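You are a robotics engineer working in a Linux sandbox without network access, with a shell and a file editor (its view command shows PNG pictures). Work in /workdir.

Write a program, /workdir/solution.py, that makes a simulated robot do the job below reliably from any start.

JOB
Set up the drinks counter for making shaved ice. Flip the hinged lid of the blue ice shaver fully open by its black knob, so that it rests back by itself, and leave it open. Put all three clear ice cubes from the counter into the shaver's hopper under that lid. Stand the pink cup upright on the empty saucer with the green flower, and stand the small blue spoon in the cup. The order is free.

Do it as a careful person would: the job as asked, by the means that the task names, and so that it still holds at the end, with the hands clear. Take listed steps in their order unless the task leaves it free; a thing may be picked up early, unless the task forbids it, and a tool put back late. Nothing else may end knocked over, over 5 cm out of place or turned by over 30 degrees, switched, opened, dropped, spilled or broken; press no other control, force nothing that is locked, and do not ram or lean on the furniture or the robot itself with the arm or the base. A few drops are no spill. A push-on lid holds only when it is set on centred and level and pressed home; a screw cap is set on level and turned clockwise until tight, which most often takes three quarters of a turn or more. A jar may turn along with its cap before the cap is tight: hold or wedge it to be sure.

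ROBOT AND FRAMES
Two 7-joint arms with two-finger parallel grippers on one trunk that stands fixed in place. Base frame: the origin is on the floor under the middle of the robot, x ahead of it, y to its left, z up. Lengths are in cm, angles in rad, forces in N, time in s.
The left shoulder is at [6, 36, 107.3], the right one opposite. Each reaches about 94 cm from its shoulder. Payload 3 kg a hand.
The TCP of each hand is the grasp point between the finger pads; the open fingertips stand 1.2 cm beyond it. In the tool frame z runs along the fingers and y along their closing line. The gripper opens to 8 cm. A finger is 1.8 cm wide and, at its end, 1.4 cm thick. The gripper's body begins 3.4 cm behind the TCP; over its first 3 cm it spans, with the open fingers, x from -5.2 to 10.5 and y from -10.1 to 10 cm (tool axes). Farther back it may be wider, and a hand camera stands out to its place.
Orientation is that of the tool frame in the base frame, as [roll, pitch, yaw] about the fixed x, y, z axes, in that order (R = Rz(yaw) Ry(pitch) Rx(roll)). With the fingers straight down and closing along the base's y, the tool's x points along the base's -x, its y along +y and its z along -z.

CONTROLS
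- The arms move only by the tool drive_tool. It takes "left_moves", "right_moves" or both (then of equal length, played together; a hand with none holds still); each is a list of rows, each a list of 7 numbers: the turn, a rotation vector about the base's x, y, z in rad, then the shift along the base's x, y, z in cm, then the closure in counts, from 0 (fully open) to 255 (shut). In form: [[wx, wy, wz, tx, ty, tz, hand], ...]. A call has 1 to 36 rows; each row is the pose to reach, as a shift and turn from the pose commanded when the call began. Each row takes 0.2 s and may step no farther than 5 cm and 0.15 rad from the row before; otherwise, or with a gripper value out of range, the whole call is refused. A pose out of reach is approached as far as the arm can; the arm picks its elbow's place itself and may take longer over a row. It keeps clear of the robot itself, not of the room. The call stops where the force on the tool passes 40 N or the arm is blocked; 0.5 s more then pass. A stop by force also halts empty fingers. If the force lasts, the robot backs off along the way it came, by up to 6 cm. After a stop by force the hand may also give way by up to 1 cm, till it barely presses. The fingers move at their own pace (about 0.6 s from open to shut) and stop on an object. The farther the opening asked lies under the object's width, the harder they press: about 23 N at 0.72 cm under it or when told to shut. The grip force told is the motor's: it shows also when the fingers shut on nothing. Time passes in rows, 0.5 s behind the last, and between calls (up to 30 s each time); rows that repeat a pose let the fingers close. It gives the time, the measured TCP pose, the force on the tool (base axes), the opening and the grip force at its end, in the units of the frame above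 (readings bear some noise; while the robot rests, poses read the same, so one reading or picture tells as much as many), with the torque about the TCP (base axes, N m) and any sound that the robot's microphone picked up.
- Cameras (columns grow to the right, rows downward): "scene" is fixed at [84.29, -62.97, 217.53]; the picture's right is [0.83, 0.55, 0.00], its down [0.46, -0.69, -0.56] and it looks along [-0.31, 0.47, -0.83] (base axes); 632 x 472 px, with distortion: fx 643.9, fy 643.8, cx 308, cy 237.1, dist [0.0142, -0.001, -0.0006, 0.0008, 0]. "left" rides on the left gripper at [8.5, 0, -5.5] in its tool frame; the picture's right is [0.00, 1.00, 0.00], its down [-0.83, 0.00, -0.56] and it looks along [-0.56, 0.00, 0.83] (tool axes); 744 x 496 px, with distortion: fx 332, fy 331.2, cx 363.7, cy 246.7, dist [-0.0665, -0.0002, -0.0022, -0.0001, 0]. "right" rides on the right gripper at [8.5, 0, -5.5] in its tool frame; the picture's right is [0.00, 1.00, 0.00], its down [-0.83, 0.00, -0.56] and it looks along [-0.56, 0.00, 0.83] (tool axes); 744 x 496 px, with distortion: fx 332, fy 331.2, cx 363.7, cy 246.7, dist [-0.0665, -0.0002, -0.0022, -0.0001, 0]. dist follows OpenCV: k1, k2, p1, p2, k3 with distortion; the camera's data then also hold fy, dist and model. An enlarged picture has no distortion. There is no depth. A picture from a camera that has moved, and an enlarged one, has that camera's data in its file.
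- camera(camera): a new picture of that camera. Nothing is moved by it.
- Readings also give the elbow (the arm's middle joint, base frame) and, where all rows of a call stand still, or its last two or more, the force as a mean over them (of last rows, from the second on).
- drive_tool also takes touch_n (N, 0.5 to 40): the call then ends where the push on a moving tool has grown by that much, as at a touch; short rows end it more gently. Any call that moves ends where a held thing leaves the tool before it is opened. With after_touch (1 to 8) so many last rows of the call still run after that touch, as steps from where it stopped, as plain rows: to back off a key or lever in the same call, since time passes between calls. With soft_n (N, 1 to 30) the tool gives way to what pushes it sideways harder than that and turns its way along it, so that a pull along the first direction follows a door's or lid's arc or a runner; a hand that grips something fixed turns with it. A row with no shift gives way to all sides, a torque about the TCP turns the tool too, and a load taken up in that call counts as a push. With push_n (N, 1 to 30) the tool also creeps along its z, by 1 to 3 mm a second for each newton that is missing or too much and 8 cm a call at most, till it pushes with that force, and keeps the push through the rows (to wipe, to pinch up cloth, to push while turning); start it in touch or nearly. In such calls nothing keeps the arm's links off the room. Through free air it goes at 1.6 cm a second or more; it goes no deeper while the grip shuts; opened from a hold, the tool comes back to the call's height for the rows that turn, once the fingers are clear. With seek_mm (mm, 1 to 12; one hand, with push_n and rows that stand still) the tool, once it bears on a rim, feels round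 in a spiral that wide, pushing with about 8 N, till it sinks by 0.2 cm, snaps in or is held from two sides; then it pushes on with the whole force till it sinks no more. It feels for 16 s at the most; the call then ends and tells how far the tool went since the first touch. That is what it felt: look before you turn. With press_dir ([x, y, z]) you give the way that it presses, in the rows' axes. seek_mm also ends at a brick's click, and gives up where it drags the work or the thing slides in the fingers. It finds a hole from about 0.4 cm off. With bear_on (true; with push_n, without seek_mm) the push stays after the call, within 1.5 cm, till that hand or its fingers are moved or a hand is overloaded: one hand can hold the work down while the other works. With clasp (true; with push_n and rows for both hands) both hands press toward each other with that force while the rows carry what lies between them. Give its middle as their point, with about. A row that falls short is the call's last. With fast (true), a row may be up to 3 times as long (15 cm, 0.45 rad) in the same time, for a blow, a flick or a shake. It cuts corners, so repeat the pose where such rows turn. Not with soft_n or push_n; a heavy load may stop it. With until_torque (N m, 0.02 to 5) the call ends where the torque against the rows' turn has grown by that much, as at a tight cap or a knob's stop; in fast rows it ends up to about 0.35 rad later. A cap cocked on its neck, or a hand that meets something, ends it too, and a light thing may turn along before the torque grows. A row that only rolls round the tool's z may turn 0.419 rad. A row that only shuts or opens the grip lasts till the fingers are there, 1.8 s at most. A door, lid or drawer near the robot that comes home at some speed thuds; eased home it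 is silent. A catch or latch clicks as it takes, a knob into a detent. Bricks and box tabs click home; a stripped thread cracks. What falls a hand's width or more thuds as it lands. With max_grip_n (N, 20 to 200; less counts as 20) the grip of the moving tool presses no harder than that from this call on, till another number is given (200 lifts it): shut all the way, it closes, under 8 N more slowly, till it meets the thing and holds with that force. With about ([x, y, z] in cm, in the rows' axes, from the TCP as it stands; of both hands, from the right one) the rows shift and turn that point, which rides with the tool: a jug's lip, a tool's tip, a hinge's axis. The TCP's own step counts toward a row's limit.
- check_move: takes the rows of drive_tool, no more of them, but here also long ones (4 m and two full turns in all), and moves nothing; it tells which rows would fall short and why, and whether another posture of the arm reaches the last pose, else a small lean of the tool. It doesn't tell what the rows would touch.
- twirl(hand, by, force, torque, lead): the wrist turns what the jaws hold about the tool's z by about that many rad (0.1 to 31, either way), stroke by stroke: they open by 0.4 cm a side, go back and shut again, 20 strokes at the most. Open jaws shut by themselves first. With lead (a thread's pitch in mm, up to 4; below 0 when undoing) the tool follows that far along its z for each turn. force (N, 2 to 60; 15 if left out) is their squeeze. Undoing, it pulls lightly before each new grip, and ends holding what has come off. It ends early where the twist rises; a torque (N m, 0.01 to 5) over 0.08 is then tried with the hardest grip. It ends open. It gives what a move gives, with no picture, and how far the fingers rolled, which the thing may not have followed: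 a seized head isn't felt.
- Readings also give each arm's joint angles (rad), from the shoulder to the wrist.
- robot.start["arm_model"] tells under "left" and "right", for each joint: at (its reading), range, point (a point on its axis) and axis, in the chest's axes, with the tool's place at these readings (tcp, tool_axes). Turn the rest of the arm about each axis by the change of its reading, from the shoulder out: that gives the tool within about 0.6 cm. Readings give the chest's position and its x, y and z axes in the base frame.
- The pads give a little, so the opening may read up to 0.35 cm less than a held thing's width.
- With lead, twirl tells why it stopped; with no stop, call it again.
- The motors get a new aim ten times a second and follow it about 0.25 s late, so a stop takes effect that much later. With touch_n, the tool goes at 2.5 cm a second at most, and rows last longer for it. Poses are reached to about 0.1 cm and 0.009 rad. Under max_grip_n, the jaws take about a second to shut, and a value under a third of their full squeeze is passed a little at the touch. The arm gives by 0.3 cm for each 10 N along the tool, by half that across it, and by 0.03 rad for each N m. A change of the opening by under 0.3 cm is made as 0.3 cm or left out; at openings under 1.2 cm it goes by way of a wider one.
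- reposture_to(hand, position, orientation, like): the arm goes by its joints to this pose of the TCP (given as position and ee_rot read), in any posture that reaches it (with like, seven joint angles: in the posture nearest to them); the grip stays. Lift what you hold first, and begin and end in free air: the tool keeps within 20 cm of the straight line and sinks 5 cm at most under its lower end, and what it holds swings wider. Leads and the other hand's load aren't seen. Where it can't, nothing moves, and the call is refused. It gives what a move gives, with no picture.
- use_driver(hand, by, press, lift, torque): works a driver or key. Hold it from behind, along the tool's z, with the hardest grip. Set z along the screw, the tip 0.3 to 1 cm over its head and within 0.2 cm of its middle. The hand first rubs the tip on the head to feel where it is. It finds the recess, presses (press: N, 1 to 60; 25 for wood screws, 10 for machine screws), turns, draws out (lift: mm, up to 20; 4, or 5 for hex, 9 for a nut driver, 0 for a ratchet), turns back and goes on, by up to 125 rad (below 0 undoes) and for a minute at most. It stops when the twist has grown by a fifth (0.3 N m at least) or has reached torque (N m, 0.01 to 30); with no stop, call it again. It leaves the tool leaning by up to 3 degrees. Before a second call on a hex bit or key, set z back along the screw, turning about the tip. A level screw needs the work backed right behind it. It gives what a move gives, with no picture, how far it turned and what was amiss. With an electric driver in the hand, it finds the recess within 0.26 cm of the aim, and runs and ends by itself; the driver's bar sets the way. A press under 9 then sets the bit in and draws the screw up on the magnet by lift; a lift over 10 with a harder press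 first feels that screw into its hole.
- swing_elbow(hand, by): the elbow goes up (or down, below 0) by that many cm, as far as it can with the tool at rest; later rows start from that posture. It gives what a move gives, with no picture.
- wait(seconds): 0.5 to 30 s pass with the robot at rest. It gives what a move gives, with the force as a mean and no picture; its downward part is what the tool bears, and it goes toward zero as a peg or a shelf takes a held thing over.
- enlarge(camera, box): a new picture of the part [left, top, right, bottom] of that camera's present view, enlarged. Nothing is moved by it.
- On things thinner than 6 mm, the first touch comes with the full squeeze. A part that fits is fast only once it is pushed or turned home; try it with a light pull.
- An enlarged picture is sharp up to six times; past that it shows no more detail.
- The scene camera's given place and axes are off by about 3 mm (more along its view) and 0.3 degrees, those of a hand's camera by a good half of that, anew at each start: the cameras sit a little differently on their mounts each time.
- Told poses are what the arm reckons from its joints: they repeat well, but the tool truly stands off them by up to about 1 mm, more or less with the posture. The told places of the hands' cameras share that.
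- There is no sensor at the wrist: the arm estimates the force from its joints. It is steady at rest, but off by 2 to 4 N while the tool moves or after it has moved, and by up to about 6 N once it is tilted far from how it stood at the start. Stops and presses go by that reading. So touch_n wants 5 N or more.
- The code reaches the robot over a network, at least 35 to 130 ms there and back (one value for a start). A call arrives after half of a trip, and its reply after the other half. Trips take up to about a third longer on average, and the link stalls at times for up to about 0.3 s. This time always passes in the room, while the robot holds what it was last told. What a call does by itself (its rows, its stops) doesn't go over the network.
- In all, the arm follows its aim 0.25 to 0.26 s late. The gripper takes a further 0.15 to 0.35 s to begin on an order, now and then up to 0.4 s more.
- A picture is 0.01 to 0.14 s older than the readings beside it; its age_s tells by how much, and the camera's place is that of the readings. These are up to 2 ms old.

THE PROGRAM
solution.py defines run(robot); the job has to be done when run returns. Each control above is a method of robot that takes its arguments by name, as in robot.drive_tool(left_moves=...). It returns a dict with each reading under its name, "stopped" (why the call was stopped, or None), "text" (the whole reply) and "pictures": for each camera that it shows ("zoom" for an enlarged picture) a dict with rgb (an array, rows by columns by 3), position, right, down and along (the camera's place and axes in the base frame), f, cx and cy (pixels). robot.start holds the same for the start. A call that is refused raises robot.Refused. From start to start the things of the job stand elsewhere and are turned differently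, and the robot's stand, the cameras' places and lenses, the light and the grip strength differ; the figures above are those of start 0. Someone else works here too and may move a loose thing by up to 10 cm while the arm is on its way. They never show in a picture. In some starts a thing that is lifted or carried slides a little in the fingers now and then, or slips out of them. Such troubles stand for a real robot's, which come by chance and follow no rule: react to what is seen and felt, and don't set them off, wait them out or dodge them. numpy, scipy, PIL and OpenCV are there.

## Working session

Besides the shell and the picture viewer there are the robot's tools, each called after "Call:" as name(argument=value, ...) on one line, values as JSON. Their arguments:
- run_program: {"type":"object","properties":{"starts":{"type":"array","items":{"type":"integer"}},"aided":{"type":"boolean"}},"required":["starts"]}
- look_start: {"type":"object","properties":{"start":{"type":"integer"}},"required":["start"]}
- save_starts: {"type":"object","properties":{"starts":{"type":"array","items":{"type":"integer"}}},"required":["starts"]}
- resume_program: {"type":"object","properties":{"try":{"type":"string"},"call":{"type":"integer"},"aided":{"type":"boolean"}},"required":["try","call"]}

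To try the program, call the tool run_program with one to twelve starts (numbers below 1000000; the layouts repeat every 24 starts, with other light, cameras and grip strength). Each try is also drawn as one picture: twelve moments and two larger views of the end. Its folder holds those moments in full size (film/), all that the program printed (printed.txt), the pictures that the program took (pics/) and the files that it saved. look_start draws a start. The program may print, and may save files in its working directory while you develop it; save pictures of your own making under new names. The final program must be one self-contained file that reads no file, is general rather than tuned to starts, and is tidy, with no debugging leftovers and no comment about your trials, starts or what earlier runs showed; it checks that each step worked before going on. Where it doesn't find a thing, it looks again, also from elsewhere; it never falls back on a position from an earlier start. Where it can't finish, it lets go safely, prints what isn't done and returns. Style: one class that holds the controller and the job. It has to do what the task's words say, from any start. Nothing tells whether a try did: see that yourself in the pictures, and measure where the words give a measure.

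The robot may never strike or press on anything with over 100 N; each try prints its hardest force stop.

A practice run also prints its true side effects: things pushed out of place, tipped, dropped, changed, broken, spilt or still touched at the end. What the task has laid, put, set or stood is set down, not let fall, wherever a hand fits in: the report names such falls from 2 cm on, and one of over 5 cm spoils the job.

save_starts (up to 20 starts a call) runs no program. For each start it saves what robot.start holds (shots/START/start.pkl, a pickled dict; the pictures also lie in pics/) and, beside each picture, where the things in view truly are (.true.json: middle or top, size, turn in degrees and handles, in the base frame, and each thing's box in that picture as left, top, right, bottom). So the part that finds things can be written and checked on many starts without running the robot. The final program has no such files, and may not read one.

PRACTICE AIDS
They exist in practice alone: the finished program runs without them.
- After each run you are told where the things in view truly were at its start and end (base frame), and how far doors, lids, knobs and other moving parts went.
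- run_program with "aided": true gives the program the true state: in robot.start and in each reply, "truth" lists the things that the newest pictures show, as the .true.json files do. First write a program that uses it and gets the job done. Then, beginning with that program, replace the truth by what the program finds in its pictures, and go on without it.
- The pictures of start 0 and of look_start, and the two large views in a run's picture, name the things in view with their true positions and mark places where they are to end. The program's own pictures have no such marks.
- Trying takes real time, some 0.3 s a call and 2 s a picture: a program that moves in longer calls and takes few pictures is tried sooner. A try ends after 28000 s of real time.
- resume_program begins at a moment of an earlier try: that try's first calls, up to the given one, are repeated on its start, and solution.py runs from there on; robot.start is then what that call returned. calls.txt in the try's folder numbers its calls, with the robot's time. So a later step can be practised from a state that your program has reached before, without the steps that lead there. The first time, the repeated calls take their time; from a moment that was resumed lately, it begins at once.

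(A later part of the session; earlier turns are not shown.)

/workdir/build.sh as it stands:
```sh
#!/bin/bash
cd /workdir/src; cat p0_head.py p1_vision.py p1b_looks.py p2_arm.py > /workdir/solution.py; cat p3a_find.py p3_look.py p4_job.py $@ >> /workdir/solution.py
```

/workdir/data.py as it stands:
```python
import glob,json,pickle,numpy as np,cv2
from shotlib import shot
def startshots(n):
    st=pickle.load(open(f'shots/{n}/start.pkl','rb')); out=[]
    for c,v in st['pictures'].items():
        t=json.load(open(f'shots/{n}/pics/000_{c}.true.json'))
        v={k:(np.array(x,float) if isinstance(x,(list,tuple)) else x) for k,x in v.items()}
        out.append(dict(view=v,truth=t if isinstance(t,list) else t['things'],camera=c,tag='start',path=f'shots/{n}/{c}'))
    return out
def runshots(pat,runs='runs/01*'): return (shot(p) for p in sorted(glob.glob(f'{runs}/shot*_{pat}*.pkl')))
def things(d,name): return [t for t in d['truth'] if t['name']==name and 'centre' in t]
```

Call:
run_program(starts=[96,97,98,99,100,101,102,103,104,105,106,107])

```text
start 96: the program ran to its end; ended at 559 s after 276 calls; force stops 0; side effects: none; picture: runs/018_start96/film.png
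truly, at the start (base frame, cm): ice shaver lid middle [59.8, -8.0, 116.5], turned to -0.0 degrees (shut 0.0, open 110.0); ice cube middle [56.7, 13.6, 91.3], turned 16.0 degrees; ice cube middle [35.1, 10.2, 91.3], turned 40.0 degrees; ice cube middle [34.2, 15.9, 91.3], turned 2.0 degrees; sundae cup middle [54.6, -24.4, 93.3], turned -172.0 degrees; talavera saucer middle [48.5, 30.0, 91.0], turned 112.0 degrees; enamel spoon middle [37.3, -8.2, 90.2], turned 38.0 degrees; sundae cup top [54.6, -24.4, 90.4], turned -172.0 degrees; ice shaver crank middle [60.0, -18.5, 114.4], turned to 0.0 degrees (shut 0.0, open 360.0)
truly, at the end (base frame, cm): ice shaver lid middle [67.8, -8.0, 121.9], turned to 110.0 degrees (shut 0.0, open 110.0); ice cube middle [61.7, -9.4, 114.4], turned 70.0 degrees; ice shaver hopper top [60.0, -8.0, 110.4], turned -90.0 degrees; ice cube middle [59.0, -9.0, 111.8], turned 54.0 degrees; ice cube middle [62.5, -9.8, 111.7], turned 132.0 degrees; sundae cup middle [48.1, 30.0, 94.3], turned -163.0 degrees; talavera saucer middle [48.5, 30.0, 91.0], turned 112.0 degrees; enamel spoon middle [37.3, -8.2, 90.2], turned 38.0 degrees; sundae cup top [48.1, 30.0, 91.4], turned -163.0 degrees; ice shaver crank middle [60.1, -18.5, 114.4], turned to -0.0 degrees (shut 0.0, open 360.0)
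truly, parts that move: ice shaver lid turns from 0 (shut) to 110 (open) degrees: -0 at the start, -0 to 110 on the way, 110 at the end; ice shaver crank turns from 0 (shut) to 360 (open) degrees: 0 at the start, 0 to 0 on the way, -0 at the end; rotary grater crank turns from 0 (shut) to 360 (open) degrees: 0 at the start, 0 to 0 on the way, 0 at the end; fourth drinks drawer slides from 0 (shut) to 340 (open) mm: 0 at the start, 0 to 0 on the way, 0 at the end; third drinks drawer slides from 0 (shut) to 340 (open) mm: 0 at the start, 0 to 0 on the way, 0 at the end
Setback: no clear motion was found.
Setback: no clear motion was found.
Setback: no clear motion was found.
Setback: no clear motion was found.
Setback: no clear motion was found.
Setback: no clear motion was found.
Setback: no clear motion was found.
Setback: no clear motion was found.
Setback: no clear motion was found.
Done: the lid is fully open.
Done: all ice cubes are in the hopper.
Done: the cup stands on the saucer.
NOT DONE: the spoon stands in the cup.

start 97: the program ran to its end; ended at 305 s after 174 calls; force stops 0; side effects: none; picture: runs/018_start97/film.png
truly, at the start (base frame, cm): ice shaver lid middle [74.5, -3.0, 116.5], turned to -0.0 degrees (shut 0.0, open 110.0); ice cube middle [60.2, 17.4, 91.3], turned 169.0 degrees; ice shaver hopper top [74.7, -3.0, 110.4], turned -90.0 degrees; ice cube middle [39.8, 15.8, 91.3], turned 167.0 degrees; ice cube middle [85.1, 14.1, 91.3], turned -109.0 degrees; sundae cup middle [40.7, -17.5, 93.3], turned 25.0 degrees; talavera saucer middle [44.8, 27.9, 91.0], turned 176.0 degrees; enamel spoon middle [44.7, 3.4, 90.2], turned -50.0 degrees; sundae cup top [40.7, -17.5, 90.4], turned 25.0 degrees
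truly, at the end (base frame, cm): ice shaver lid middle [82.5, -3.0, 121.9], turned to 110.0 degrees (shut 0.0, open 110.0); ice cube middle [71.9, -3.1, 111.8], turned -89.0 degrees; ice shaver hopper top [74.7, -3.0, 110.4], turned -90.0 degrees; ice cube middle [76.0, -3.2, 111.7], turned 95.0 degrees; ice cube middle [71.9, -2.3, 114.6], turned 85.0 degrees; sundae cup middle [44.9, 27.8, 94.3], turned 39.0 degrees; talavera saucer middle [44.8, 27.9, 91.0], turned 176.0 degrees; enamel spoon middle [42.6, 28.3, 96.0], turned -16.0 degrees; sundae cup top [44.9, 27.8, 91.4], turned 39.0 degrees
truly, parts that move: ice shaver lid turns from 0 (shut) to 110 (open) degrees: -0 at the start, -0 to 110 on the way, 110 at the end; ice shaver crank turns from 0 (shut) to 360 (open) degrees: -0 at the start, -0.1 to -0 on the way, -0.1 at the end; rotary grater crank turns from 0 (shut) to 360 (open) degrees: -0 at the start, -0 to -0 on the way, -0 at the end; street window right first slat turns from 0 (shut) to 88 (open) degrees: 0 at the start, 0 to 0 on the way, 0 at the end; fourth drinks drawer slides from 0 (shut) to 340 (open) mm: 0 at the start, 0 to 0 on the way, 0 at the end; third drinks drawer slides from 0 (shut) to 340 (open) mm: 0 at the start, 0 to 0 on the way, 0 at the end
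Setback: the left hand was held up (stopped in row 6 (left hand): the force on the tool changed by as much as was asked; the commanded pose now lies on the row's line, as far along as the tool got).
Done: the lid is fully open.
Done: all ice cubes are in the hopper.
Done: the cup stands on the saucer.
Done: the spoon stands in the cup.

start 98: the program ran to its end; ended at 287 s after 159 calls; force stops 0; side effects: none; picture: runs/018_start98/film.png
truly, at the start (base frame, cm): ice shaver lid middle [69.5, -8.0, 116.5], turned to -0.0 degrees (shut 0.0, open 110.0); ice cube middle [66.5, 19.6, 91.3], turned 33.0 degrees; ice cube middle [37.0, 2.2, 91.3], turned -101.0 degrees; ice cube middle [56.5, 32.9, 91.3], turned -124.0 degrees; sundae cup middle [38.6, -23.7, 93.3], turned -171.0 degrees; talavera saucer middle [43.7, 27.3, 91.0], turned 7.0 degrees; enamel spoon middle [49.9, -4.0, 90.2], turned 70.0 degrees; sundae cup top [38.6, -23.7, 90.4], turned -171.0 degrees
truly, at the end (base frame, cm): ice shaver lid middle [77.5, -8.0, 121.9], turned to 110.0 degrees (shut 0.0, open 110.0); ice cube middle [67.7, -8.6, 111.7], turned -27.0 degrees; ice cube middle [67.5, -7.7, 114.3], turned -94.0 degrees; ice cube middle [71.6, -6.9, 111.7], turned 21.0 degrees; sundae cup middle [43.6, 27.4, 94.3], turned -171.0 degrees; talavera saucer middle [43.7, 27.3, 91.0], turned 7.0 degrees; enamel spoon middle [46.0, 27.6, 95.9], turned -177.0 degrees; sundae cup top [43.6, 27.4, 91.4], turned -171.0 degrees
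truly, parts that move: ice shaver lid turns from 0 (shut) to 110 (open) degrees: -0 at the start, -0 to 110 on the way, 110 at the end; ice shaver crank turns from 0 (shut) to 360 (open) degrees: -0 at the start, -0 to -0 on the way, 0 at the end; rotary grater crank turns from 0 (shut) to 360 (open) degrees: -0 at the start, -0 to -0 on the way, -0 at the end; street window left first slat turns from 0 (shut) to 88 (open) degrees: 0 at the start, 0 to 0 on the way, 0 at the end; street window right first slat turns from 0 (shut) to 88 (open) degrees: 0 at the start, 0 to 0 on the way, 0 at the end; street window right second slat turns from 0 (shut) to 88 (open) degrees: 0 at the start, 0 to 0 on the way, 0 at the end; fourth drinks drawer slides from 0 (shut) to 340 (open) mm: 0 at the start, 0 to 0 on the way, 0 at the end; third drinks drawer slides from 0 (shut) to 340 (open) mm: 0 at the start, 0 to 0 on the way, 0 at the end
Done: the lid is fully open.
Done: all ice cubes are in the hopper.
Done: the cup stands on the saucer.
Done: the spoon stands in the cup.

start 99: the program ran to its end; ended at 279 s after 158 calls; force stops 0; side effects: none; picture: runs/018_start99/film.png
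truly, at the start (base frame, cm): ice shaver lid middle [74.1, -3.0, 116.5], turned to -0.0 degrees (shut 0.0, open 110.0); ice cube middle [38.3, 2.4, 91.3], turned 173.0 degrees; ice shaver hopper top [74.3, -3.0, 110.4], turned -90.0 degrees; ice cube middle [69.6, 20.2, 91.3], turned -85.0 degrees; ice cube middle [64.8, 12.4, 91.3], turned 14.0 degrees; sundae cup middle [55.6, -4.5, 93.3], turned 69.0 degrees; talavera saucer middle [44.3, 24.0, 91.0], turned -101.0 degrees; enamel spoon middle [38.0, -8.2, 90.2], turned -160.0 degrees; sundae cup top [55.6, -4.5, 90.4], turned 69.0 degrees; ice shaver crank middle [74.3, -13.5, 114.4], turned to -0.0 degrees (shut 0.0, open 360.0)
truly, at the end (base frame, cm): ice shaver lid middle [82.1, -3.0, 121.9], turned to 110.0 degrees (shut 0.0, open 110.0); ice cube middle [77.5, -3.6, 111.8], turned -85.0 degrees; ice shaver hopper top [74.3, -3.0, 110.4], turned -90.0 degrees; ice cube middle [74.2, -3.5, 111.7], turned -103.0 degrees; ice cube middle [71.1, -2.3, 111.8], turned 98.0 degrees; sundae cup middle [44.0, 24.1, 94.3], turned 63.0 degrees; talavera saucer middle [44.3, 24.0, 91.0], turned -101.0 degrees; enamel spoon middle [44.6, 26.4, 95.9], turned -108.0 degrees; sundae cup top [44.0, 24.1, 91.4], turned 63.0 degrees
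truly, parts that move: ice shaver lid turns from 0 (shut) to 110 (open) degrees: -0 at the start, -0 to 110 on the way, 110 at the end; ice shaver crank turns from 0 (shut) to 360 (open) degrees: -0 at the start, -0.1 to -0 on the way, -0.1 at the end; rotary grater crank turns from 0 (shut) to 360 (open) degrees: 0 at the start, 0 to 0 on the way, 0 at the end; street window right first slat turns from 0 (shut) to 88 (open) degrees: 0 at the start, 0 to 0 on the way, 0 at the end; street window left lever turns from -44 (shut) to 44 (open) degrees: -44 at the start, -44 to -44 on the way, -44 at the end; street window left first slat turns from 0 (shut) to 88 (open) degrees: 0 at the start, 0 to 0 on the way, 0 at the end; street window right second slat turns from 0 (shut) to 88 (open) degrees: 0 at the start, 0 to 0 on the way, 0 at the end; fourth drinks drawer slides from 0 (shut) to 340 (open) mm: 0 at the start, 0 to 0 on the way, 0 at the end
Done: the lid is fully open.
Done: all ice cubes are in the hopper.
Done: the cup stands on the saucer.
Done: the spoon stands in the cup.

start 100: the program ran to its end; ended at 270 s after 159 calls; force stops 0; side effects: none; picture: runs/018_start100/film.png
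truly, at the start (base frame, cm): ice shaver lid middle [64.8, -8.0, 116.5], turned to -0.0 degrees (shut 0.0, open 110.0); ice cube middle [51.3, -2.8, 91.3], turned 20.0 degrees; ice shaver hopper top [65.0, -8.0, 110.4], turned -90.0 degrees; ice cube middle [52.2, 9.0, 91.3], turned -105.0 degrees; ice cube middle [81.4, 9.0, 91.3], turned -17.0 degrees; sundae cup middle [42.9, -23.8, 93.3], turned 132.0 degrees; talavera saucer middle [53.5, 30.0, 91.0], turned 112.0 degrees; enamel spoon middle [41.4, -0.2, 90.2], turned -124.0 degrees; sundae cup top [42.9, -23.8, 90.4], turned 132.0 degrees; ice shaver crank middle [65.0, -18.5, 114.4], turned to 0.0 degrees (shut 0.0, open 360.0)
truly, at the end (base frame, cm): ice shaver lid middle [72.8, -8.0, 121.9], turned to 109.3 degrees (shut 0.0, open 110.0); ice cube middle [62.7, -8.6, 111.7], turned -25.0 degrees; ice shaver hopper top [65.0, -8.0, 110.4], turned -90.0 degrees; ice cube middle [67.3, -8.6, 114.3], turned -109.0 degrees; ice cube middle [67.5, -7.6, 111.7], turned 4.0 degrees; sundae cup middle [53.5, 29.9, 94.3], turned 136.0 degrees; talavera saucer middle [53.5, 30.0, 91.0], turned 112.0 degrees; enamel spoon middle [51.1, 30.1, 95.9], turned -2.0 degrees; sundae cup top [53.5, 29.9, 91.4], turned 136.0 degrees
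truly, parts that move: ice shaver lid turns from 0 (shut) to 110 (open) degrees: -0 at the start, -0 to 109.6 on the way, 109.3 at the end; ice shaver crank turns from 0 (shut) to 360 (open) degrees: 0 at the start, 0 to 0 on the way, 0 at the end; rotary grater crank turns from 0 (shut) to 360 (open) degrees: 0 at the start, 0 to 0 on the way, 0 at the end; street window right first slat turns from 0 (shut) to 88 (open) degrees: 0 at the start, 0 to 0 on the way, 0 at the end; fourth drinks drawer slides from 0 (shut) to 340 (open) mm: 0 at the start, 0 to 0 on the way, 0 at the end; third drinks drawer slides from 0 (shut) to 340 (open) mm: 0 at the start, 0 to 0 on the way, 0 at the end
Done: the lid is fully open.
Done: all ice cubes are in the hopper.
Done: the cup stands on the saucer.
Done: the spoon stands in the cup.

start 101: the program ran to its end; ended at 313 s after 178 calls; force stops 0; side effects: none; picture: runs/018_start101/film.png
truly, at the start (base frame, cm): ice shaver lid middle [54.8, -13.0, 116.5], turned to -0.0 degrees (shut 0.0, open 110.0); ice cube middle [50.3, -0.7, 91.3], turned 26.0 degrees; ice cube middle [58.9, 3.4, 91.3], turned 64.0 degrees; ice cube middle [63.0, 12.5, 91.3], turned 85.0 degrees; sundae cup middle [32.3, -25.1, 93.3], turned -4.0 degrees; talavera saucer middle [43.5, 25.0, 91.0], turned 112.0 degrees; enamel spoon middle [38.2, 4.2, 90.2], turned 166.0 degrees; sundae cup top [32.3, -25.1, 90.4], turned -4.0 degrees; ice shaver crank middle [55.0, -23.5, 114.4], turned to 0.0 degrees (shut 0.0, open 360.0); rotary grater crank middle [65.9, 25.0, 110.9], turned to 0.0 degrees (shut 0.0, open 360.0); ice shaver middle [55.0, -13.0, 103.0], turned -90.0 degrees; rotary grater middle [57.5, 25.0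, 102.7], turned -90.0 degrees
truly, at the end (base frame, cm): ice shaver lid middle [62.7, -13.0, 121.9], turned to 109.7 degrees (shut 0.0, open 110.0); ice cube middle [57.3, -13.0, 111.7], turned 63.0 degrees; ice shaver hopper top [54.9, -13.1, 110.4], turned -90.0 degrees; ice cube middle [57.9, -14.2, 114.3], turned -109.0 degrees; ice cube middle [52.6, -14.0, 111.7], turned -171.0 degrees; sundae cup middle [43.5, 25.0, 94.3], turned -3.0 degrees; talavera saucer middle [43.5, 25.0, 91.0], turned 112.0 degrees; enamel spoon middle [41.2, 24.9, 95.9], turned 1.0 degrees; sundae cup top [43.5, 25.0, 91.4], turned -3.0 degrees; ice shaver crank middle [55.0, -23.6, 114.4], turned to 0.0 degrees (shut 0.0, open 360.0)
truly, parts that move: ice shaver lid turns from 0 (shut) to 110 (open) degrees: -0 at the start, -0 to 109.7 on the way, 109.7 at the end; ice shaver crank turns from 0 (shut) to 360 (open) degrees: 0 at the start, 0 to 0 on the way, 0 at the end; rotary grater crank turns from 0 (shut) to 360 (open) degrees: 0 at the start, 0 to 0 on the way, 0 at the end; street window left first slat turns from 0 (shut) to 88 (open) degrees: 0 at the start, 0 to 0 on the way, 0 at the end; street window right first slat turns from 0 (shut) to 88 (open) degrees: 0 at the start, 0 to 0 on the way, 0 at the end; third drinks drawer slides from 0 (shut) to 340 (open) mm: 0 at the start, 0 to 0 on the way, 0 at the end; fourth drinks drawer slides from 0 (shut) to 340 (open) mm: 0 at the start, 0 to 0 on the way, 0 at the end
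Done: the lid is fully open.
Done: all ice cubes are in the hopper.
Done: the cup stands on the saucer.
Done: the spoon stands in the cup.

start 102: the program ran to its end; ended at 313 s after 180 calls; force stops 0; side effects: none; picture: runs/018_start102/film.png
truly, at the start (base frame, cm): ice shaver lid middle [64.8, -8.0, 116.5], turned to -0.0 degrees (shut 0.0, open 110.0); ice cube middle [53.6, 15.6, 91.3], turned -176.0 degrees; ice cube middle [65.2, 13.7, 91.3], turned 141.0 degrees; ice cube middle [48.1, 6.7, 91.3], turned -63.0 degrees; sundae cup middle [57.7, -23.6, 93.3], turned 89.0 degrees; talavera saucer middle [53.5, 30.0, 91.0], turned 112.0 degrees; enamel spoon middle [43.4, -13.7, 90.2], turned -177.0 degrees; sundae cup top [57.7, -23.6, 90.4], turned 89.0 degrees; ice shaver crank middle [65.0, -18.5, 114.4], turned to 0.0 degrees (shut 0.0, open 360.0); rotary grater crank middle [75.9, 30.0, 110.9], turned to 0.0 degrees (shut 0.0, open 360.0)
truly, at the end (base frame, cm): ice shaver lid middle [72.8, -8.0, 121.9], turned to 109.8 degrees (shut 0.0, open 110.0); ice cube middle [67.5, -8.8, 114.3], turned 74.0 degrees; ice shaver hopper top [65.0, -8.0, 110.4], turned -90.0 degrees; ice cube middle [63.6, -8.2, 111.8], turned -116.0 degrees; ice cube middle [67.6, -8.6, 111.7], turned 65.0 degrees; sundae cup middle [53.1, 29.7, 94.3], turned 98.0 degrees; talavera saucer middle [53.5, 30.0, 91.0], turned 112.0 degrees; enamel spoon middle [50.8, 30.3, 95.9], turned -14.0 degrees; sundae cup top [53.1, 29.7, 91.4], turned 98.0 degrees
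truly, parts that move: ice shaver lid turns from 0 (shut) to 110 (open) degrees: -0 at the start, -0 to 110 on the way, 109.8 at the end; ice shaver crank turns from 0 (shut) to 360 (open) degrees: 0 at the start, 0 to 0 on the way, -0 at the end; rotary grater crank turns from 0 (shut) to 360 (open) degrees: 0 at the start, 0 to 0 on the way, 0 at the end; street window right first slat turns from 0 (shut) to 88 (open) degrees: 0 at the start, 0 to 0 on the way, 0 at the end; street window right second slat turns from 0 (shut) to 88 (open) degrees: 0 at the start, 0 to 0 on the way, 0 at the end; fourth drinks drawer slides from 0 (shut) to 340 (open) mm: 0 at the start, 0 to 0 on the way, 0 at the end; street window left first slat turns from 0 (shut) to 88 (open) degrees: 0 at the start, 0 to 0 on the way, 0 at the end; third drinks drawer slides from 0 (shut) to 340 (open) mm: 0 at the start, 0 to 0 on the way, 0 at the end
Done: the lid is fully open.
Done: all ice cubes are in the hopper.
Done: the cup stands on the saucer.
Done: the spoon stands in the cup.

start 103: the program ran to its end; ended at 300 s after 177 calls; force stops 0; side effects: none; picture: runs/018_start103/film.png
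truly, at the start (base frame, cm): ice shaver lid middle [59.8, -8.0, 116.5], turned to -0.0 degrees (shut 0.0, open 110.0); ice cube middle [45.3, 13.3, 91.3], turned -72.0 degrees; ice shaver hopper top [60.0, -8.0, 110.4], turned -90.0 degrees; ice cube middle [64.3, 7.3, 91.3], turned -89.0 degrees; ice cube middle [37.4, 6.8, 91.3], turned -127.0 degrees; sundae cup middle [48.0, -25.1, 93.3], turned -18.0 degrees; talavera saucer middle [41.5, 29.1, 91.0], turned 165.0 degrees; enamel spoon middle [37.1, -9.5, 90.2], turned -7.0 degrees; sundae cup top [48.0, -25.1, 90.4], turned -18.0 degrees; ice shaver crank middle [60.0, -18.5, 114.4], turned to 0.0 degrees (shut 0.0, open 360.0); ice shaver middle [60.0, -8.0, 103.0], turned -90.0 degrees
truly, at the end (base frame, cm): ice shaver lid middle [67.8, -8.0, 121.9], turned to 109.7 degrees (shut 0.0, open 110.0); ice cube middle [57.9, -8.9, 111.7], turned 6.0 degrees; ice shaver hopper top [60.0, -8.0, 110.4], turned -90.0 degrees; ice cube middle [61.9, -8.0, 111.7], turned -24.0 degrees; ice cube middle [62.8, -8.8, 114.3], turned -16.0 degrees; sundae cup middle [41.5, 29.1, 94.3], turned -17.0 degrees; talavera saucer middle [41.5, 29.1, 91.0], turned 165.0 degrees; enamel spoon middle [39.1, 29.1, 96.0], turned 0.0 degrees; sundae cup top [41.5, 29.1, 91.4], turned -17.0 degrees; ice shaver crank middle [60.0, -18.5, 114.4], turned to -0.0 degrees (shut 0.0, open 360.0)
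truly, parts that move: ice shaver lid turns from 0 (shut) to 110 (open) degrees: -0 at the start, -0 to 109.7 on the way, 109.7 at the end; ice shaver crank turns from 0 (shut) to 360 (open) degrees: 0 at the start, 0 to 0 on the way, -0 at the end; rotary grater crank turns from 0 (shut) to 360 (open) degrees: 0 at the start, 0 to 0 on the way, 0 at the end; street window right first slat turns from 0 (shut) to 88 (open) degrees: 0 at the start, 0 to 0 on the way, 0 at the end; street window left lever turns from -44 (shut) to 44 (open) degrees: -44 at the start, -44 to -44 on the way, -44 at the end; street window right second slat turns from 0 (shut) to 88 (open) degrees: 0 at the start, 0 to 0 on the way, 0 at the end; fourth drinks drawer slides from 0 (shut) to 340 (open) mm: 0 at the start, 0 to 0 on the way, 0 at the end; street window left first slat turns from 0 (shut) to 88 (open) degrees: 0 at the start, 0 to 0 on the way, 0 at the end
Setback: no clear motion was found.
Done: the lid is fully open.
Done: all ice cubes are in the hopper.
Done: the cup stands on the saucer.
Done: the spoon stands in the cup.

start 104: the program ran to its end; ended at 298 s after 170 calls; force stops 0; side effects: none; picture: runs/018_start104/film.png
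truly, at the start (base frame, cm): ice shaver lid middle [68.4, -3.0, 116.5], turned to -0.0 degrees (shut 0.0, open 110.0); ice cube middle [53.9, 6.4, 91.3], turned 178.0 degrees; ice cube middle [40.8, 16.5, 91.3], turned -68.0 degrees; ice cube middle [78.8, 23.8, 91.3], turned 36.0 degrees; sundae cup middle [52.1, -18.4, 93.3], turned -85.0 degrees; talavera saucer middle [47.4, 33.0, 91.0], turned -120.0 degrees; enamel spoon middle [65.3, -20.0, 90.2], turned -130.0 degrees; sundae cup top [52.1, -18.4, 90.4], turned -85.0 degrees; ice shaver crank middle [68.6, -13.5, 114.4], turned to -0.0 degrees (shut 0.0, open 360.0)
truly, at the end (base frame, cm): ice shaver lid middle [76.4, -3.0, 121.9], turned to 110.0 degrees (shut 0.0, open 110.0); ice cube middle [66.3, -2.9, 111.7], turned 174.0 degrees; ice shaver hopper top [68.6, -3.0, 110.4], turned -90.0 degrees; ice cube middle [69.9, -3.8, 111.7], turned -86.0 degrees; ice cube middle [69.8, -3.6, 114.3], turned -25.0 degrees; sundae cup middle [47.4, 33.0, 94.3], turned -85.0 degrees; talavera saucer middle [47.4, 33.0, 91.0], turned -120.0 degrees; enamel spoon middle [48.5, 35.1, 95.9], turned -119.0 degrees; sundae cup top [47.4, 33.0, 91.4], turned -85.0 degrees
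truly, parts that move: ice shaver lid turns from 0 (shut) to 110 (open) degrees: -0 at the start, -0 to 110 on the way, 110 at the end; ice shaver crank turns from 0 (shut) to 360 (open) degrees: -0 at the start, -0 to -0 on the way, 0 at the end; street window right first slat turns from 0 (shut) to 88 (open) degrees: 0 at the start, 0 to 0 on the way, 0 at the end; rotary grater crank turns from 0 (shut) to 360 (open) degrees: 0 at the start, 0 to 0 on the way, 0 at the end; street window left first slat turns from 0 (shut) to 88 (open) degrees: 0 at the start, 0 to 0 on the way, 0 at the end; street window left lever turns from -44 (shut) to 44 (open) degrees: -44 at the start, -44 to -44 on the way, -44 at the end; street window right second slat turns from 0 (shut) to 88 (open) degrees: 0 at the start, 0 to 0 on the way, 0 at the end; fourth drinks drawer slides from 0 (shut) to 340 (open) mm: 0 at the start, 0 to 0 on the way, 0 at the end
Done: the lid is fully open.
Done: all ice cubes are in the hopper.
Done: the cup stands on the saucer.
Done: the spoon stands in the cup.

start 105: the program ran to its end; ended at 302 s after 173 calls; force stops 0; side effects: none; picture: runs/018_start105/film.png
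truly, at the start (base frame, cm): ice shaver lid middle [59.8, -8.0, 116.5], turned to -0.0 degrees (shut 0.0, open 110.0); ice cube middle [45.7, 7.5, 91.3], turned -114.0 degrees; ice cube middle [43.4, 15.1, 91.3], turned -28.0 degrees; ice cube middle [60.6, 14.0, 91.3], turned 126.0 degrees; sundae cup middle [41.5, -22.8, 93.3], turned 70.0 degrees; talavera saucer middle [48.5, 30.0, 91.0], turned 112.0 degrees; enamel spoon middle [40.2, -6.1, 90.2], turned -169.0 degrees; sundae cup top [41.5, -22.8, 90.4], turned 70.0 degrees; ice shaver crank middle [60.0, -18.5, 114.4], turned to 0.0 degrees (shut 0.0, open 360.0); ice shaver middle [60.0, -8.0, 103.0], turned -90.0 degrees
truly, at the end (base frame, cm): ice shaver lid middle [67.8, -8.0, 121.9], turned to 109.9 degrees (shut 0.0, open 110.0); ice cube middle [60.2, -8.0, 111.8], turned 5.0 degrees; ice shaver hopper top [60.0, -8.0, 110.4], turned -90.0 degrees; ice cube middle [57.1, -9.1, 111.8], turned 81.0 degrees; ice cube middle [61.3, -7.9, 114.5], turned 27.0 degrees; sundae cup middle [48.3, 29.9, 94.3], turned 98.0 degrees; talavera saucer middle [48.5, 30.0, 91.0], turned 112.0 degrees; enamel spoon middle [45.9, 30.1, 95.9], turned -3.0 degrees; sundae cup top [48.3, 29.9, 91.4], turned 98.0 degrees; ice shaver crank middle [60.1, -18.5, 114.4], turned to 0.0 degrees (shut 0.0, open 360.0)
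truly, parts that move: ice shaver lid turns from 0 (shut) to 110 (open) degrees: -0 at the start, -0 to 109.9 on the way, 109.9 at the end; ice shaver crank turns from 0 (shut) to 360 (open) degrees: 0 at the start, 0 to 0 on the way, 0 at the end; rotary grater crank turns from 0 (shut) to 360 (open) degrees: 0 at the start, 0 to 0 on the way, 0 at the end; fourth drinks drawer slides from 0 (shut) to 340 (open) mm: 0 at the start, 0 to 0 on the way, 0 at the end; third drinks drawer slides from 0 (shut) to 340 (open) mm: 0 at the start, 0 to 0 on the way, 0 at the end
Done: the lid is fully open.
Done: all ice cubes are in the hopper.
Done: the cup stands on the saucer.
Done: the spoon stands in the cup.

start 106: the program ran to its end; ended at 268 s after 155 calls; force stops 0; side effects: none; picture: runs/018_start106/film.png
truly, at the start (base frame, cm): ice shaver lid middle [59.8, -13.0, 116.5], turned to -0.0 degrees (shut 0.0, open 110.0); ice cube middle [57.8, 8.5, 91.3], turned -88.0 degrees; ice cube middle [37.2, 2.7, 91.3], turned 44.0 degrees; ice cube middle [70.2, 9.0, 91.3], turned -111.0 degrees; sundae cup middle [47.0, -31.2, 93.3], turned -172.0 degrees; talavera saucer middle [40.1, 22.3, 91.0], turned -151.0 degrees; enamel spoon middle [36.2, -17.8, 90.2], turned 68.0 degrees; sundae cup top [47.0, -31.2, 90.4], turned -172.0 degrees; ice shaver crank middle [60.0, -23.5, 114.4], turned to 0.0 degrees (shut 0.0, open 360.0); rotary grater crank middle [70.9, 25.0, 110.9], turned to 0.0 degrees (shut 0.0, open 360.0); ice shaver middle [60.0, -13.0, 103.0], turned -90.0 degrees; rotary grater middle [62.5, 25.0, 102.7], turned -90.0 degrees
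truly, at the end (base frame, cm): ice shaver lid middle [67.8, -13.0, 121.9], turned to 109.3 degrees (shut 0.0, open 110.0); ice cube middle [62.6, -13.6, 114.3], turned 160.0 degrees; ice shaver hopper top [60.0, -13.0, 110.4], turned -90.0 degrees; ice cube middle [58.2, -14.0, 111.7], turned 89.0 degrees; ice cube middle [61.6, -13.4, 111.7], turned -126.0 degrees; sundae cup middle [39.9, 22.4, 94.3], turned -176.0 degrees; talavera saucer middle [40.1, 22.3, 91.0], turned -151.0 degrees; enamel spoon middle [37.9, 21.0, 95.9], turned 31.0 degrees; sundae cup top [39.9, 22.5, 91.4], turned -176.0 degrees; ice shaver crank middle [60.0, -23.5, 114.4], turned to 0.0 degrees (shut 0.0, open 360.0)
truly, parts that move: ice shaver lid turns from 0 (shut) to 110 (open) degrees: -0 at the start, -0 to 109.3 on the way, 109.3 at the end; ice shaver crank turns from 0 (shut) to 360 (open) degrees: 0 at the start, 0 to 0 on the way, 0 at the end; rotary grater crank turns from 0 (shut) to 360 (open) degrees: 0 at the start, 0 to 0 on the way, 0 at the end; fourth drinks drawer slides from 0 (shut) to 340 (open) mm: 0 at the start, 0 to 0 on the way, 0 at the end; third drinks drawer slides from 0 (shut) to 340 (open) mm: 0 at the start, 0 to 0 on the way, 0 at the end
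Done: the lid is fully open.
Done: all ice cubes are in the hopper.
Done: the cup stands on the saucer.
Done: the spoon stands in the cup.

start 107: the program ran to its end; ended at 295 s after 165 calls; force stops 0; side effects: none; picture: runs/018_start107/film.png
truly, at the start (base frame, cm): ice shaver lid middle [64.8, -13.0, 116.5], turned to -0.0 degrees (shut 0.0, open 110.0); ice cube middle [45.9, -1.8, 91.3], turned -141.0 degrees; ice shaver hopper top [65.0, -13.0, 110.4], turned -90.0 degrees; ice cube middle [50.2, -10.5, 91.3], turned 34.0 degrees; ice cube middle [54.9, 6.8, 91.3], turned 110.0 degrees; sundae cup middle [46.5, -26.8, 93.3], turned 155.0 degrees; talavera saucer middle [47.9, 21.4, 91.0], turned -6.0 degrees; enamel spoon middle [42.3, -15.9, 90.2], turned 6.0 degrees; sundae cup top [46.5, -26.8, 90.4], turned 155.0 degrees; ice shaver crank middle [65.0, -23.5, 114.4], turned to 0.0 degrees (shut 0.0, open 360.0)
truly, at the end (base frame, cm): ice shaver lid middle [72.8, -13.0, 121.9], turned to 110.0 degrees (shut 0.0, open 110.0); ice cube middle [63.0, -12.8, 111.7], turned 163.0 degrees; ice shaver hopper top [65.0, -13.0, 110.4], turned -90.0 degrees; ice cube middle [65.7, -15.2, 111.8], turned 168.0 degrees; ice cube middle [66.3, -11.5, 111.8], turned -10.0 degrees; sundae cup middle [48.1, 21.4, 94.3], turned 176.0 degrees; talavera saucer middle [47.9, 21.4, 91.0], turned -6.0 degrees; enamel spoon middle [46.0, 20.2, 95.9], turned 30.0 degrees; sundae cup top [48.1, 21.4, 91.4], turned 176.0 degrees
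truly, parts that move: ice shaver lid turns from 0 (shut) to 110 (open) degrees: -0 at the start, -0 to 110 on the way, 110 at the end; ice shaver crank turns from 0 (shut) to 360 (open) degrees: 0 at the start, 0 to 0 on the way, -0 at the end; rotary grater crank turns from 0 (shut) to 360 (open) degrees: 0 at the start, 0 to 0 on the way, 0 at the end; street window right first slat turns from 0 (shut) to 88 (open) degrees: 0 at the start, 0 to 0 on the way, 0 at the end; street window right second slat turns from 0 (shut) to 88 (open) degrees: 0 at the start, 0 to 0 on the way, 0 at the end; fourth drinks drawer slides from 0 (shut) to 340 (open) mm: 0 at the start, 0 to 0 on the way, 0 at the end; street window left first slat turns from 0 (shut) to 88 (open) degrees: 0 at the start, 0 to 0 on the way, 0 at the end
Setback: the cube is not where it was seen.
Done: the lid is fully open.
Done: all ice cubes are in the hopper.
Done: the cup stands on the saucer.
Done: the spoon stands in the cup.
```

View /workdir/runs/018_start96/film.png

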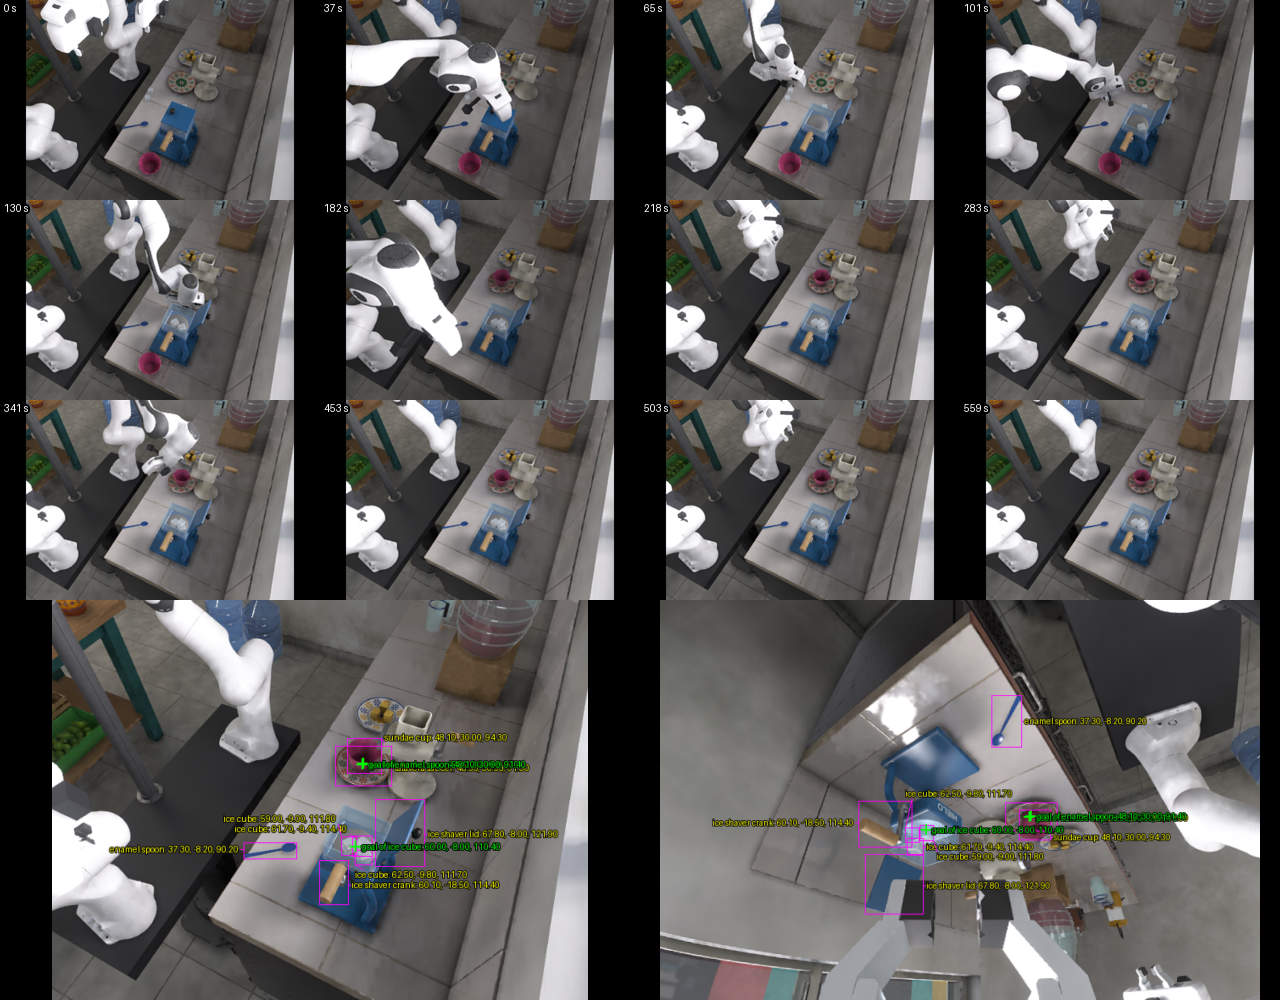

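```bash
cd /workdir; ls runs/018_start96 | head; cut -c1-200 runs/018_start96/calls.txt | sed -n '95,175p'; cat vt.py | head -60
```

```text
calls.txt
film
film.png
pics
printed.txt
solution.py
95 161.6 s drive_tool
96 162.7 s drive_tool
97 164.1 s drive_tool
98 169.2 s drive_tool
99 169.2 s camera
100 169.5 s enlarge
101 171.1 s drive_tool
102 172.0 s drive_tool
103 173.8 s drive_tool
104 175.0 s drive_tool
105 176.3 s drive_tool
106 178.0 s reposture_to
107 180.7 s reposture_to
108 182.3 s reposture_to
109 185.2 s reposture_to
110 185.3 s camera
111 189.1 s reposture_to
112 192.1 s reposture_to
113 193.3 s drive_tool
114 196.3 s reposture_to
115 198.3 s reposture_to
116 200.1 s reposture_to
117 200.2 s camera
118 203.5 s reposture_to
119 206.6 s reposture_to
120 209.2 s reposture_to
121 209.2 s camera
122 210.6 s reposture_to
123 210.7 s camera
124 213.4 s reposture_to
125 216.4 s reposture_to
126 216.5 s camera
127 218.2 s reposture_to
128 218.3 s camera
129 218.4 s camera
130 234.5 s reposture_to
131 236.3 s reposture_to
132 236.3 s camera
133 239.7 s reposture_to
134 242.7 s reposture_to
135 245.2 s reposture_to
136 245.3 s camera
137 246.8 s reposture_to
138 246.8 s camera
139 249.6 s reposture_to
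140 252.4 s reposture_to
141 252.5 s camera
142 254.2 s reposture_to
143 254.3 s camera
144 254.4 s camera
145 268.2 s reposture_to
146 270.8 s reposture_to
147 270.9 s camera
148 273.5 s reposture_to
149 273.6 s camera
150 276.3 s reposture_to
151 278.8 s reposture_to
152 281.7 s reposture_to
153 281.8 s camera
154 283.1 s reposture_to
155 283.1 s camera
156 283.4 s camera
157 298.9 s reposture_to
158 301.1 s reposture_to
159 301.1 s camera
160 304.6 s reposture_to
161 306.5 s reposture_to
162 308.2 s reposture_to
163 310.7 s reposture_to
164 310.8 s camera
165 313.0 s reposture_to
166 313.1 s camera
167 316.7 s reposture_to
168 319.3 s reposture_to
169 319.3 s camera
170 321.0 s reposture_to
171 321.2 s camera
172 321.3 s camera
173 333.7 s reposture_to
174 337.9 s reposture_to
175 337.9 s camera
# vision test helpers
import numpy as np,cv2,glob,time,itertools
from data import *
exec(open('src/p0_head.py').read()+open('src/p1_vision.py').read()+open('src/p1b_looks.py').read()+open('src/p2_arm.py').read()+'\n'+open('src/p3a_find.py').read()+open('src/p3_look.py').read()+open('src/p4_job.py').read())
np.set_printoptions(precision=2,suppress=True,linewidth=170)
def truths(d):
    o={}
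    for t in things(d,'ice shaver lid'):
        f=np.array(t['pivot'])-HINGE; o['shaver']=[(f,np.eye(3))]; R=turn(LEFT,float(t['now'])); o['lid']=[(f+HINGE-R@HINGE,R)]; o['angle']=t['now']; o['grater']=[(f+[4,38,0],np.eye(3))]
    for t in things(d,'sundae cup'): o['cup']=[(np.array(t['centre'])-3.3*UP,np.eye(3))]
    for t in things(d,'talavera saucer'):
        if t['centre'][1]<38: o['saucer']=[(np.array(t['centre'])-UP,np.eye(3))]
    for t in things(d,'enamel spoon'): o['spoon']=[(np.array(t['centre']),turn(UP,t['yaw'])@turn(LEFT,float(t['tilt'])))]
    for t in things(d,'ice cube'): o.setdefault('cube',[]).append((np.array(t['centre']),turn(UP,t['yaw'])))
    return o
def overlay(view,items,zoom=1):
    im=cv2.resize(view['rgb'][:,:,::-1],None,fx=zoom,fy=zoom,interpolation=cv2.INTER_CUBIC)
    for name,(p,R),col in items:
        m,s,a,b=np.moveaxis(LOOKS[name]['edges'],1,0); eye=R.T@(view['position']-p)
        on=(((eye-m)*a).sum(1)>0)!=(((eye-m)*b).sum(1)>0)
        uv,dep=project(view,placed(m[on],p,R))
        for u in (uv[dep>1]+0.5)*zoom-0.5:
            if abs(u).max()<5000: cv2.circle(im,tuple(int(x) for x in (u*16).round()),16,col,-1,cv2.LINE_AA,4)
    return im
def crop(im,view,c,r,zoom=1,size=300):
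    uv,dep=project(view,np.array(c,float)); h=r*view['f']/dep*zoom; uv=uv*zoom
    M=np.array([[1,0,h-uv[0]],[0,1,h-uv[1]]])*(size/(2*h)); return cv2.warpAffine(im,M,(size,size),flags=cv2.INTER_AREA)
def tile(ims,cols,out='v/a.png'):
    ims=list(ims)
    while len(ims)%cols: ims.append(ims[0]*0)
    cv2.imwrite(out,np.vstack([np.hstack(ims[i:i+cols]) for i in range(0,len(ims),cols)]))

ST=pickle.load(open('shots/0/start.pkl','rb'))
class R0: start=ST
BOT=ShavedIceSetup(R0)
def reset():
    b=BOT; b.shaver=b.grater=b.saucer=b.cup=b.spoon=None; b.lid=0.0; b.cubes=[]; b.front=None; return b
MOUNT={}
def mkview(d,cal=True):
    run=d['path'].rsplit('/',1)[0]
    if cal and run not in MOUNT:
        BOT.mount={h:np.zeros(3) for h in HANDS}
        for h in HANDS: BOT.check_mount(h,mkview(next(runshots('top_'+h,run)),False))
        MOUNT[run]=BOT.mount
    if cal: BOT.mount=MOUNT[run]
    r={}
    for h in HANDS:
        r[h+'_joint angles']=d['joints'][h]; r[h+'_grip_width']=d['widths'][h]; r[h+'_position']=d['poses'][h][0]; r[h+'_ee_rot']=Rotation.from_matrix(d['poses'][h][1]).as_euler('xyz')
    BOT.reading=r; return BOT.as_view(d['view'],d['camera'])
def startviews(n):
    BOT.reading=pickle.load(open(f'shots/{n}/start.pkl','rb')); ds=startshots(n)
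    return [BOT.as_view(d['view'],d['camera']) for d in ds],{k:v for d in ds for k,v in truths(d).items()}
def know(T):
    b=reset()
    if 'shaver' in T: b.shaver=T['shaver'][0]; b.grater=T['grater'][0]; b.lid=T['angle']
    return b
def err(f,t,sym=360):
    y=np.degrees(np.arctan2(f[1][1,0],f[1][0,0])-np.arctan2(t[1][1,0],t[1][0,0])); return np.r_[(f[0]-t[0])[:2],(y+sym/2)%sym-sym/2]
def restore(d):
    """the bot as it was when shot d was taken"""
```

```bash
cd /workdir && cp solution.py sol_v18.py && ./build.sh aided.py && sed -n 60,100p vt.py
```

```text
    """the bot as it was when shot d was taken"""
    b=BOT; b.mount=d['mount']; r={'t':d['t']}
    for h in HANDS:
        r[h+'_joint angles']=d['joints'][h]; r[h+'_grip_width']=d['widths'][h]; r[h+'_position']=d['poses'][h][0]; r[h+'_ee_rot']=Rotation.from_matrix(d['poses'][h][1]).as_euler('xyz'); r[h+'_grip_force']=0
    b.reading=r
    for k,v in d['state'].items(): setattr(b,k,list(v) if isinstance(v,list) else v)
    b.load={h:(l and dict(l)) for h,l in d['load'].items()}; b.aim={h:b.pose(h) for h in HANDS}
    return b.as_view(d['view'],d['camera'])
def groups(pat,runs):
    G={}
    for d in runshots(pat,runs): G.setdefault((d['path'].rsplit('/',1)[0],d['t']),[]).append(d)
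    return list(G.values())
```

Call:
run_program(starts=[96], aided=true)

```text
start 96: the program ran to its end; ended at 345 s after 185 calls; force stops 0; side effects: none; picture: runs/019_start96/film.png
truly, at the start (base frame, cm): ice shaver lid middle [59.8, -8.0, 116.5], turned to -0.0 degrees (shut 0.0, open 110.0); ice cube middle [56.7, 13.6, 91.3], turned 16.0 degrees; ice cube middle [35.1, 10.2, 91.3], turned 40.0 degrees; ice cube middle [34.2, 15.9, 91.3], turned 2.0 degrees; sundae cup middle [54.6, -24.4, 93.3], turned -172.0 degrees; talavera saucer middle [48.5, 30.0, 91.0], turned 112.0 degrees; enamel spoon middle [37.3, -8.2, 90.2], turned 38.0 degrees; sundae cup top [54.6, -24.4, 90.4], turned -172.0 degrees; ice shaver crank middle [60.0, -18.5, 114.4], turned to 0.0 degrees (shut 0.0, open 360.0)
truly, at the end (base frame, cm): ice shaver lid middle [67.8, -8.0, 121.9], turned to 109.8 degrees (shut 0.0, open 110.0); ice cube middle [56.8, -11.2, 111.8], turned -87.0 degrees; ice shaver hopper top [60.0, -8.0, 110.4], turned -90.0 degrees; ice cube middle [60.3, -7.6, 111.8], turned 92.0 degrees; ice cube middle [63.6, -9.6, 111.8], turned 89.0 degrees; sundae cup middle [48.2, 30.0, 94.3], turned -162.0 degrees; talavera saucer middle [48.5, 30.0, 91.0], turned 112.0 degrees; enamel spoon middle [45.8, 30.2, 96.0], turned 1.0 degrees; sundae cup top [48.2, 30.0, 91.4], turned -162.0 degrees; ice shaver crank middle [60.1, -18.5, 114.4], turned to 0.0 degrees (shut 0.0, open 360.0)
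truly, parts that move: ice shaver lid turns from 0 (shut) to 110 (open) degrees: -0 at the start, -0 to 109.8 on the way, 109.8 at the end; ice shaver crank turns from 0 (shut) to 360 (open) degrees: 0 at the start, 0 to 0 on the way, 0 at the end; rotary grater crank turns from 0 (shut) to 360 (open) degrees: 0 at the start, 0 to 0 on the way, 0 at the end; fourth drinks drawer slides from 0 (shut) to 340 (open) mm: 0 at the start, 0 to 0 on the way, 0 at the end; third drinks drawer slides from 0 (shut) to 340 (open) mm: 0 at the start, 0 to 0 on the way, 0 at the end
Setback: no clear motion was found.
```

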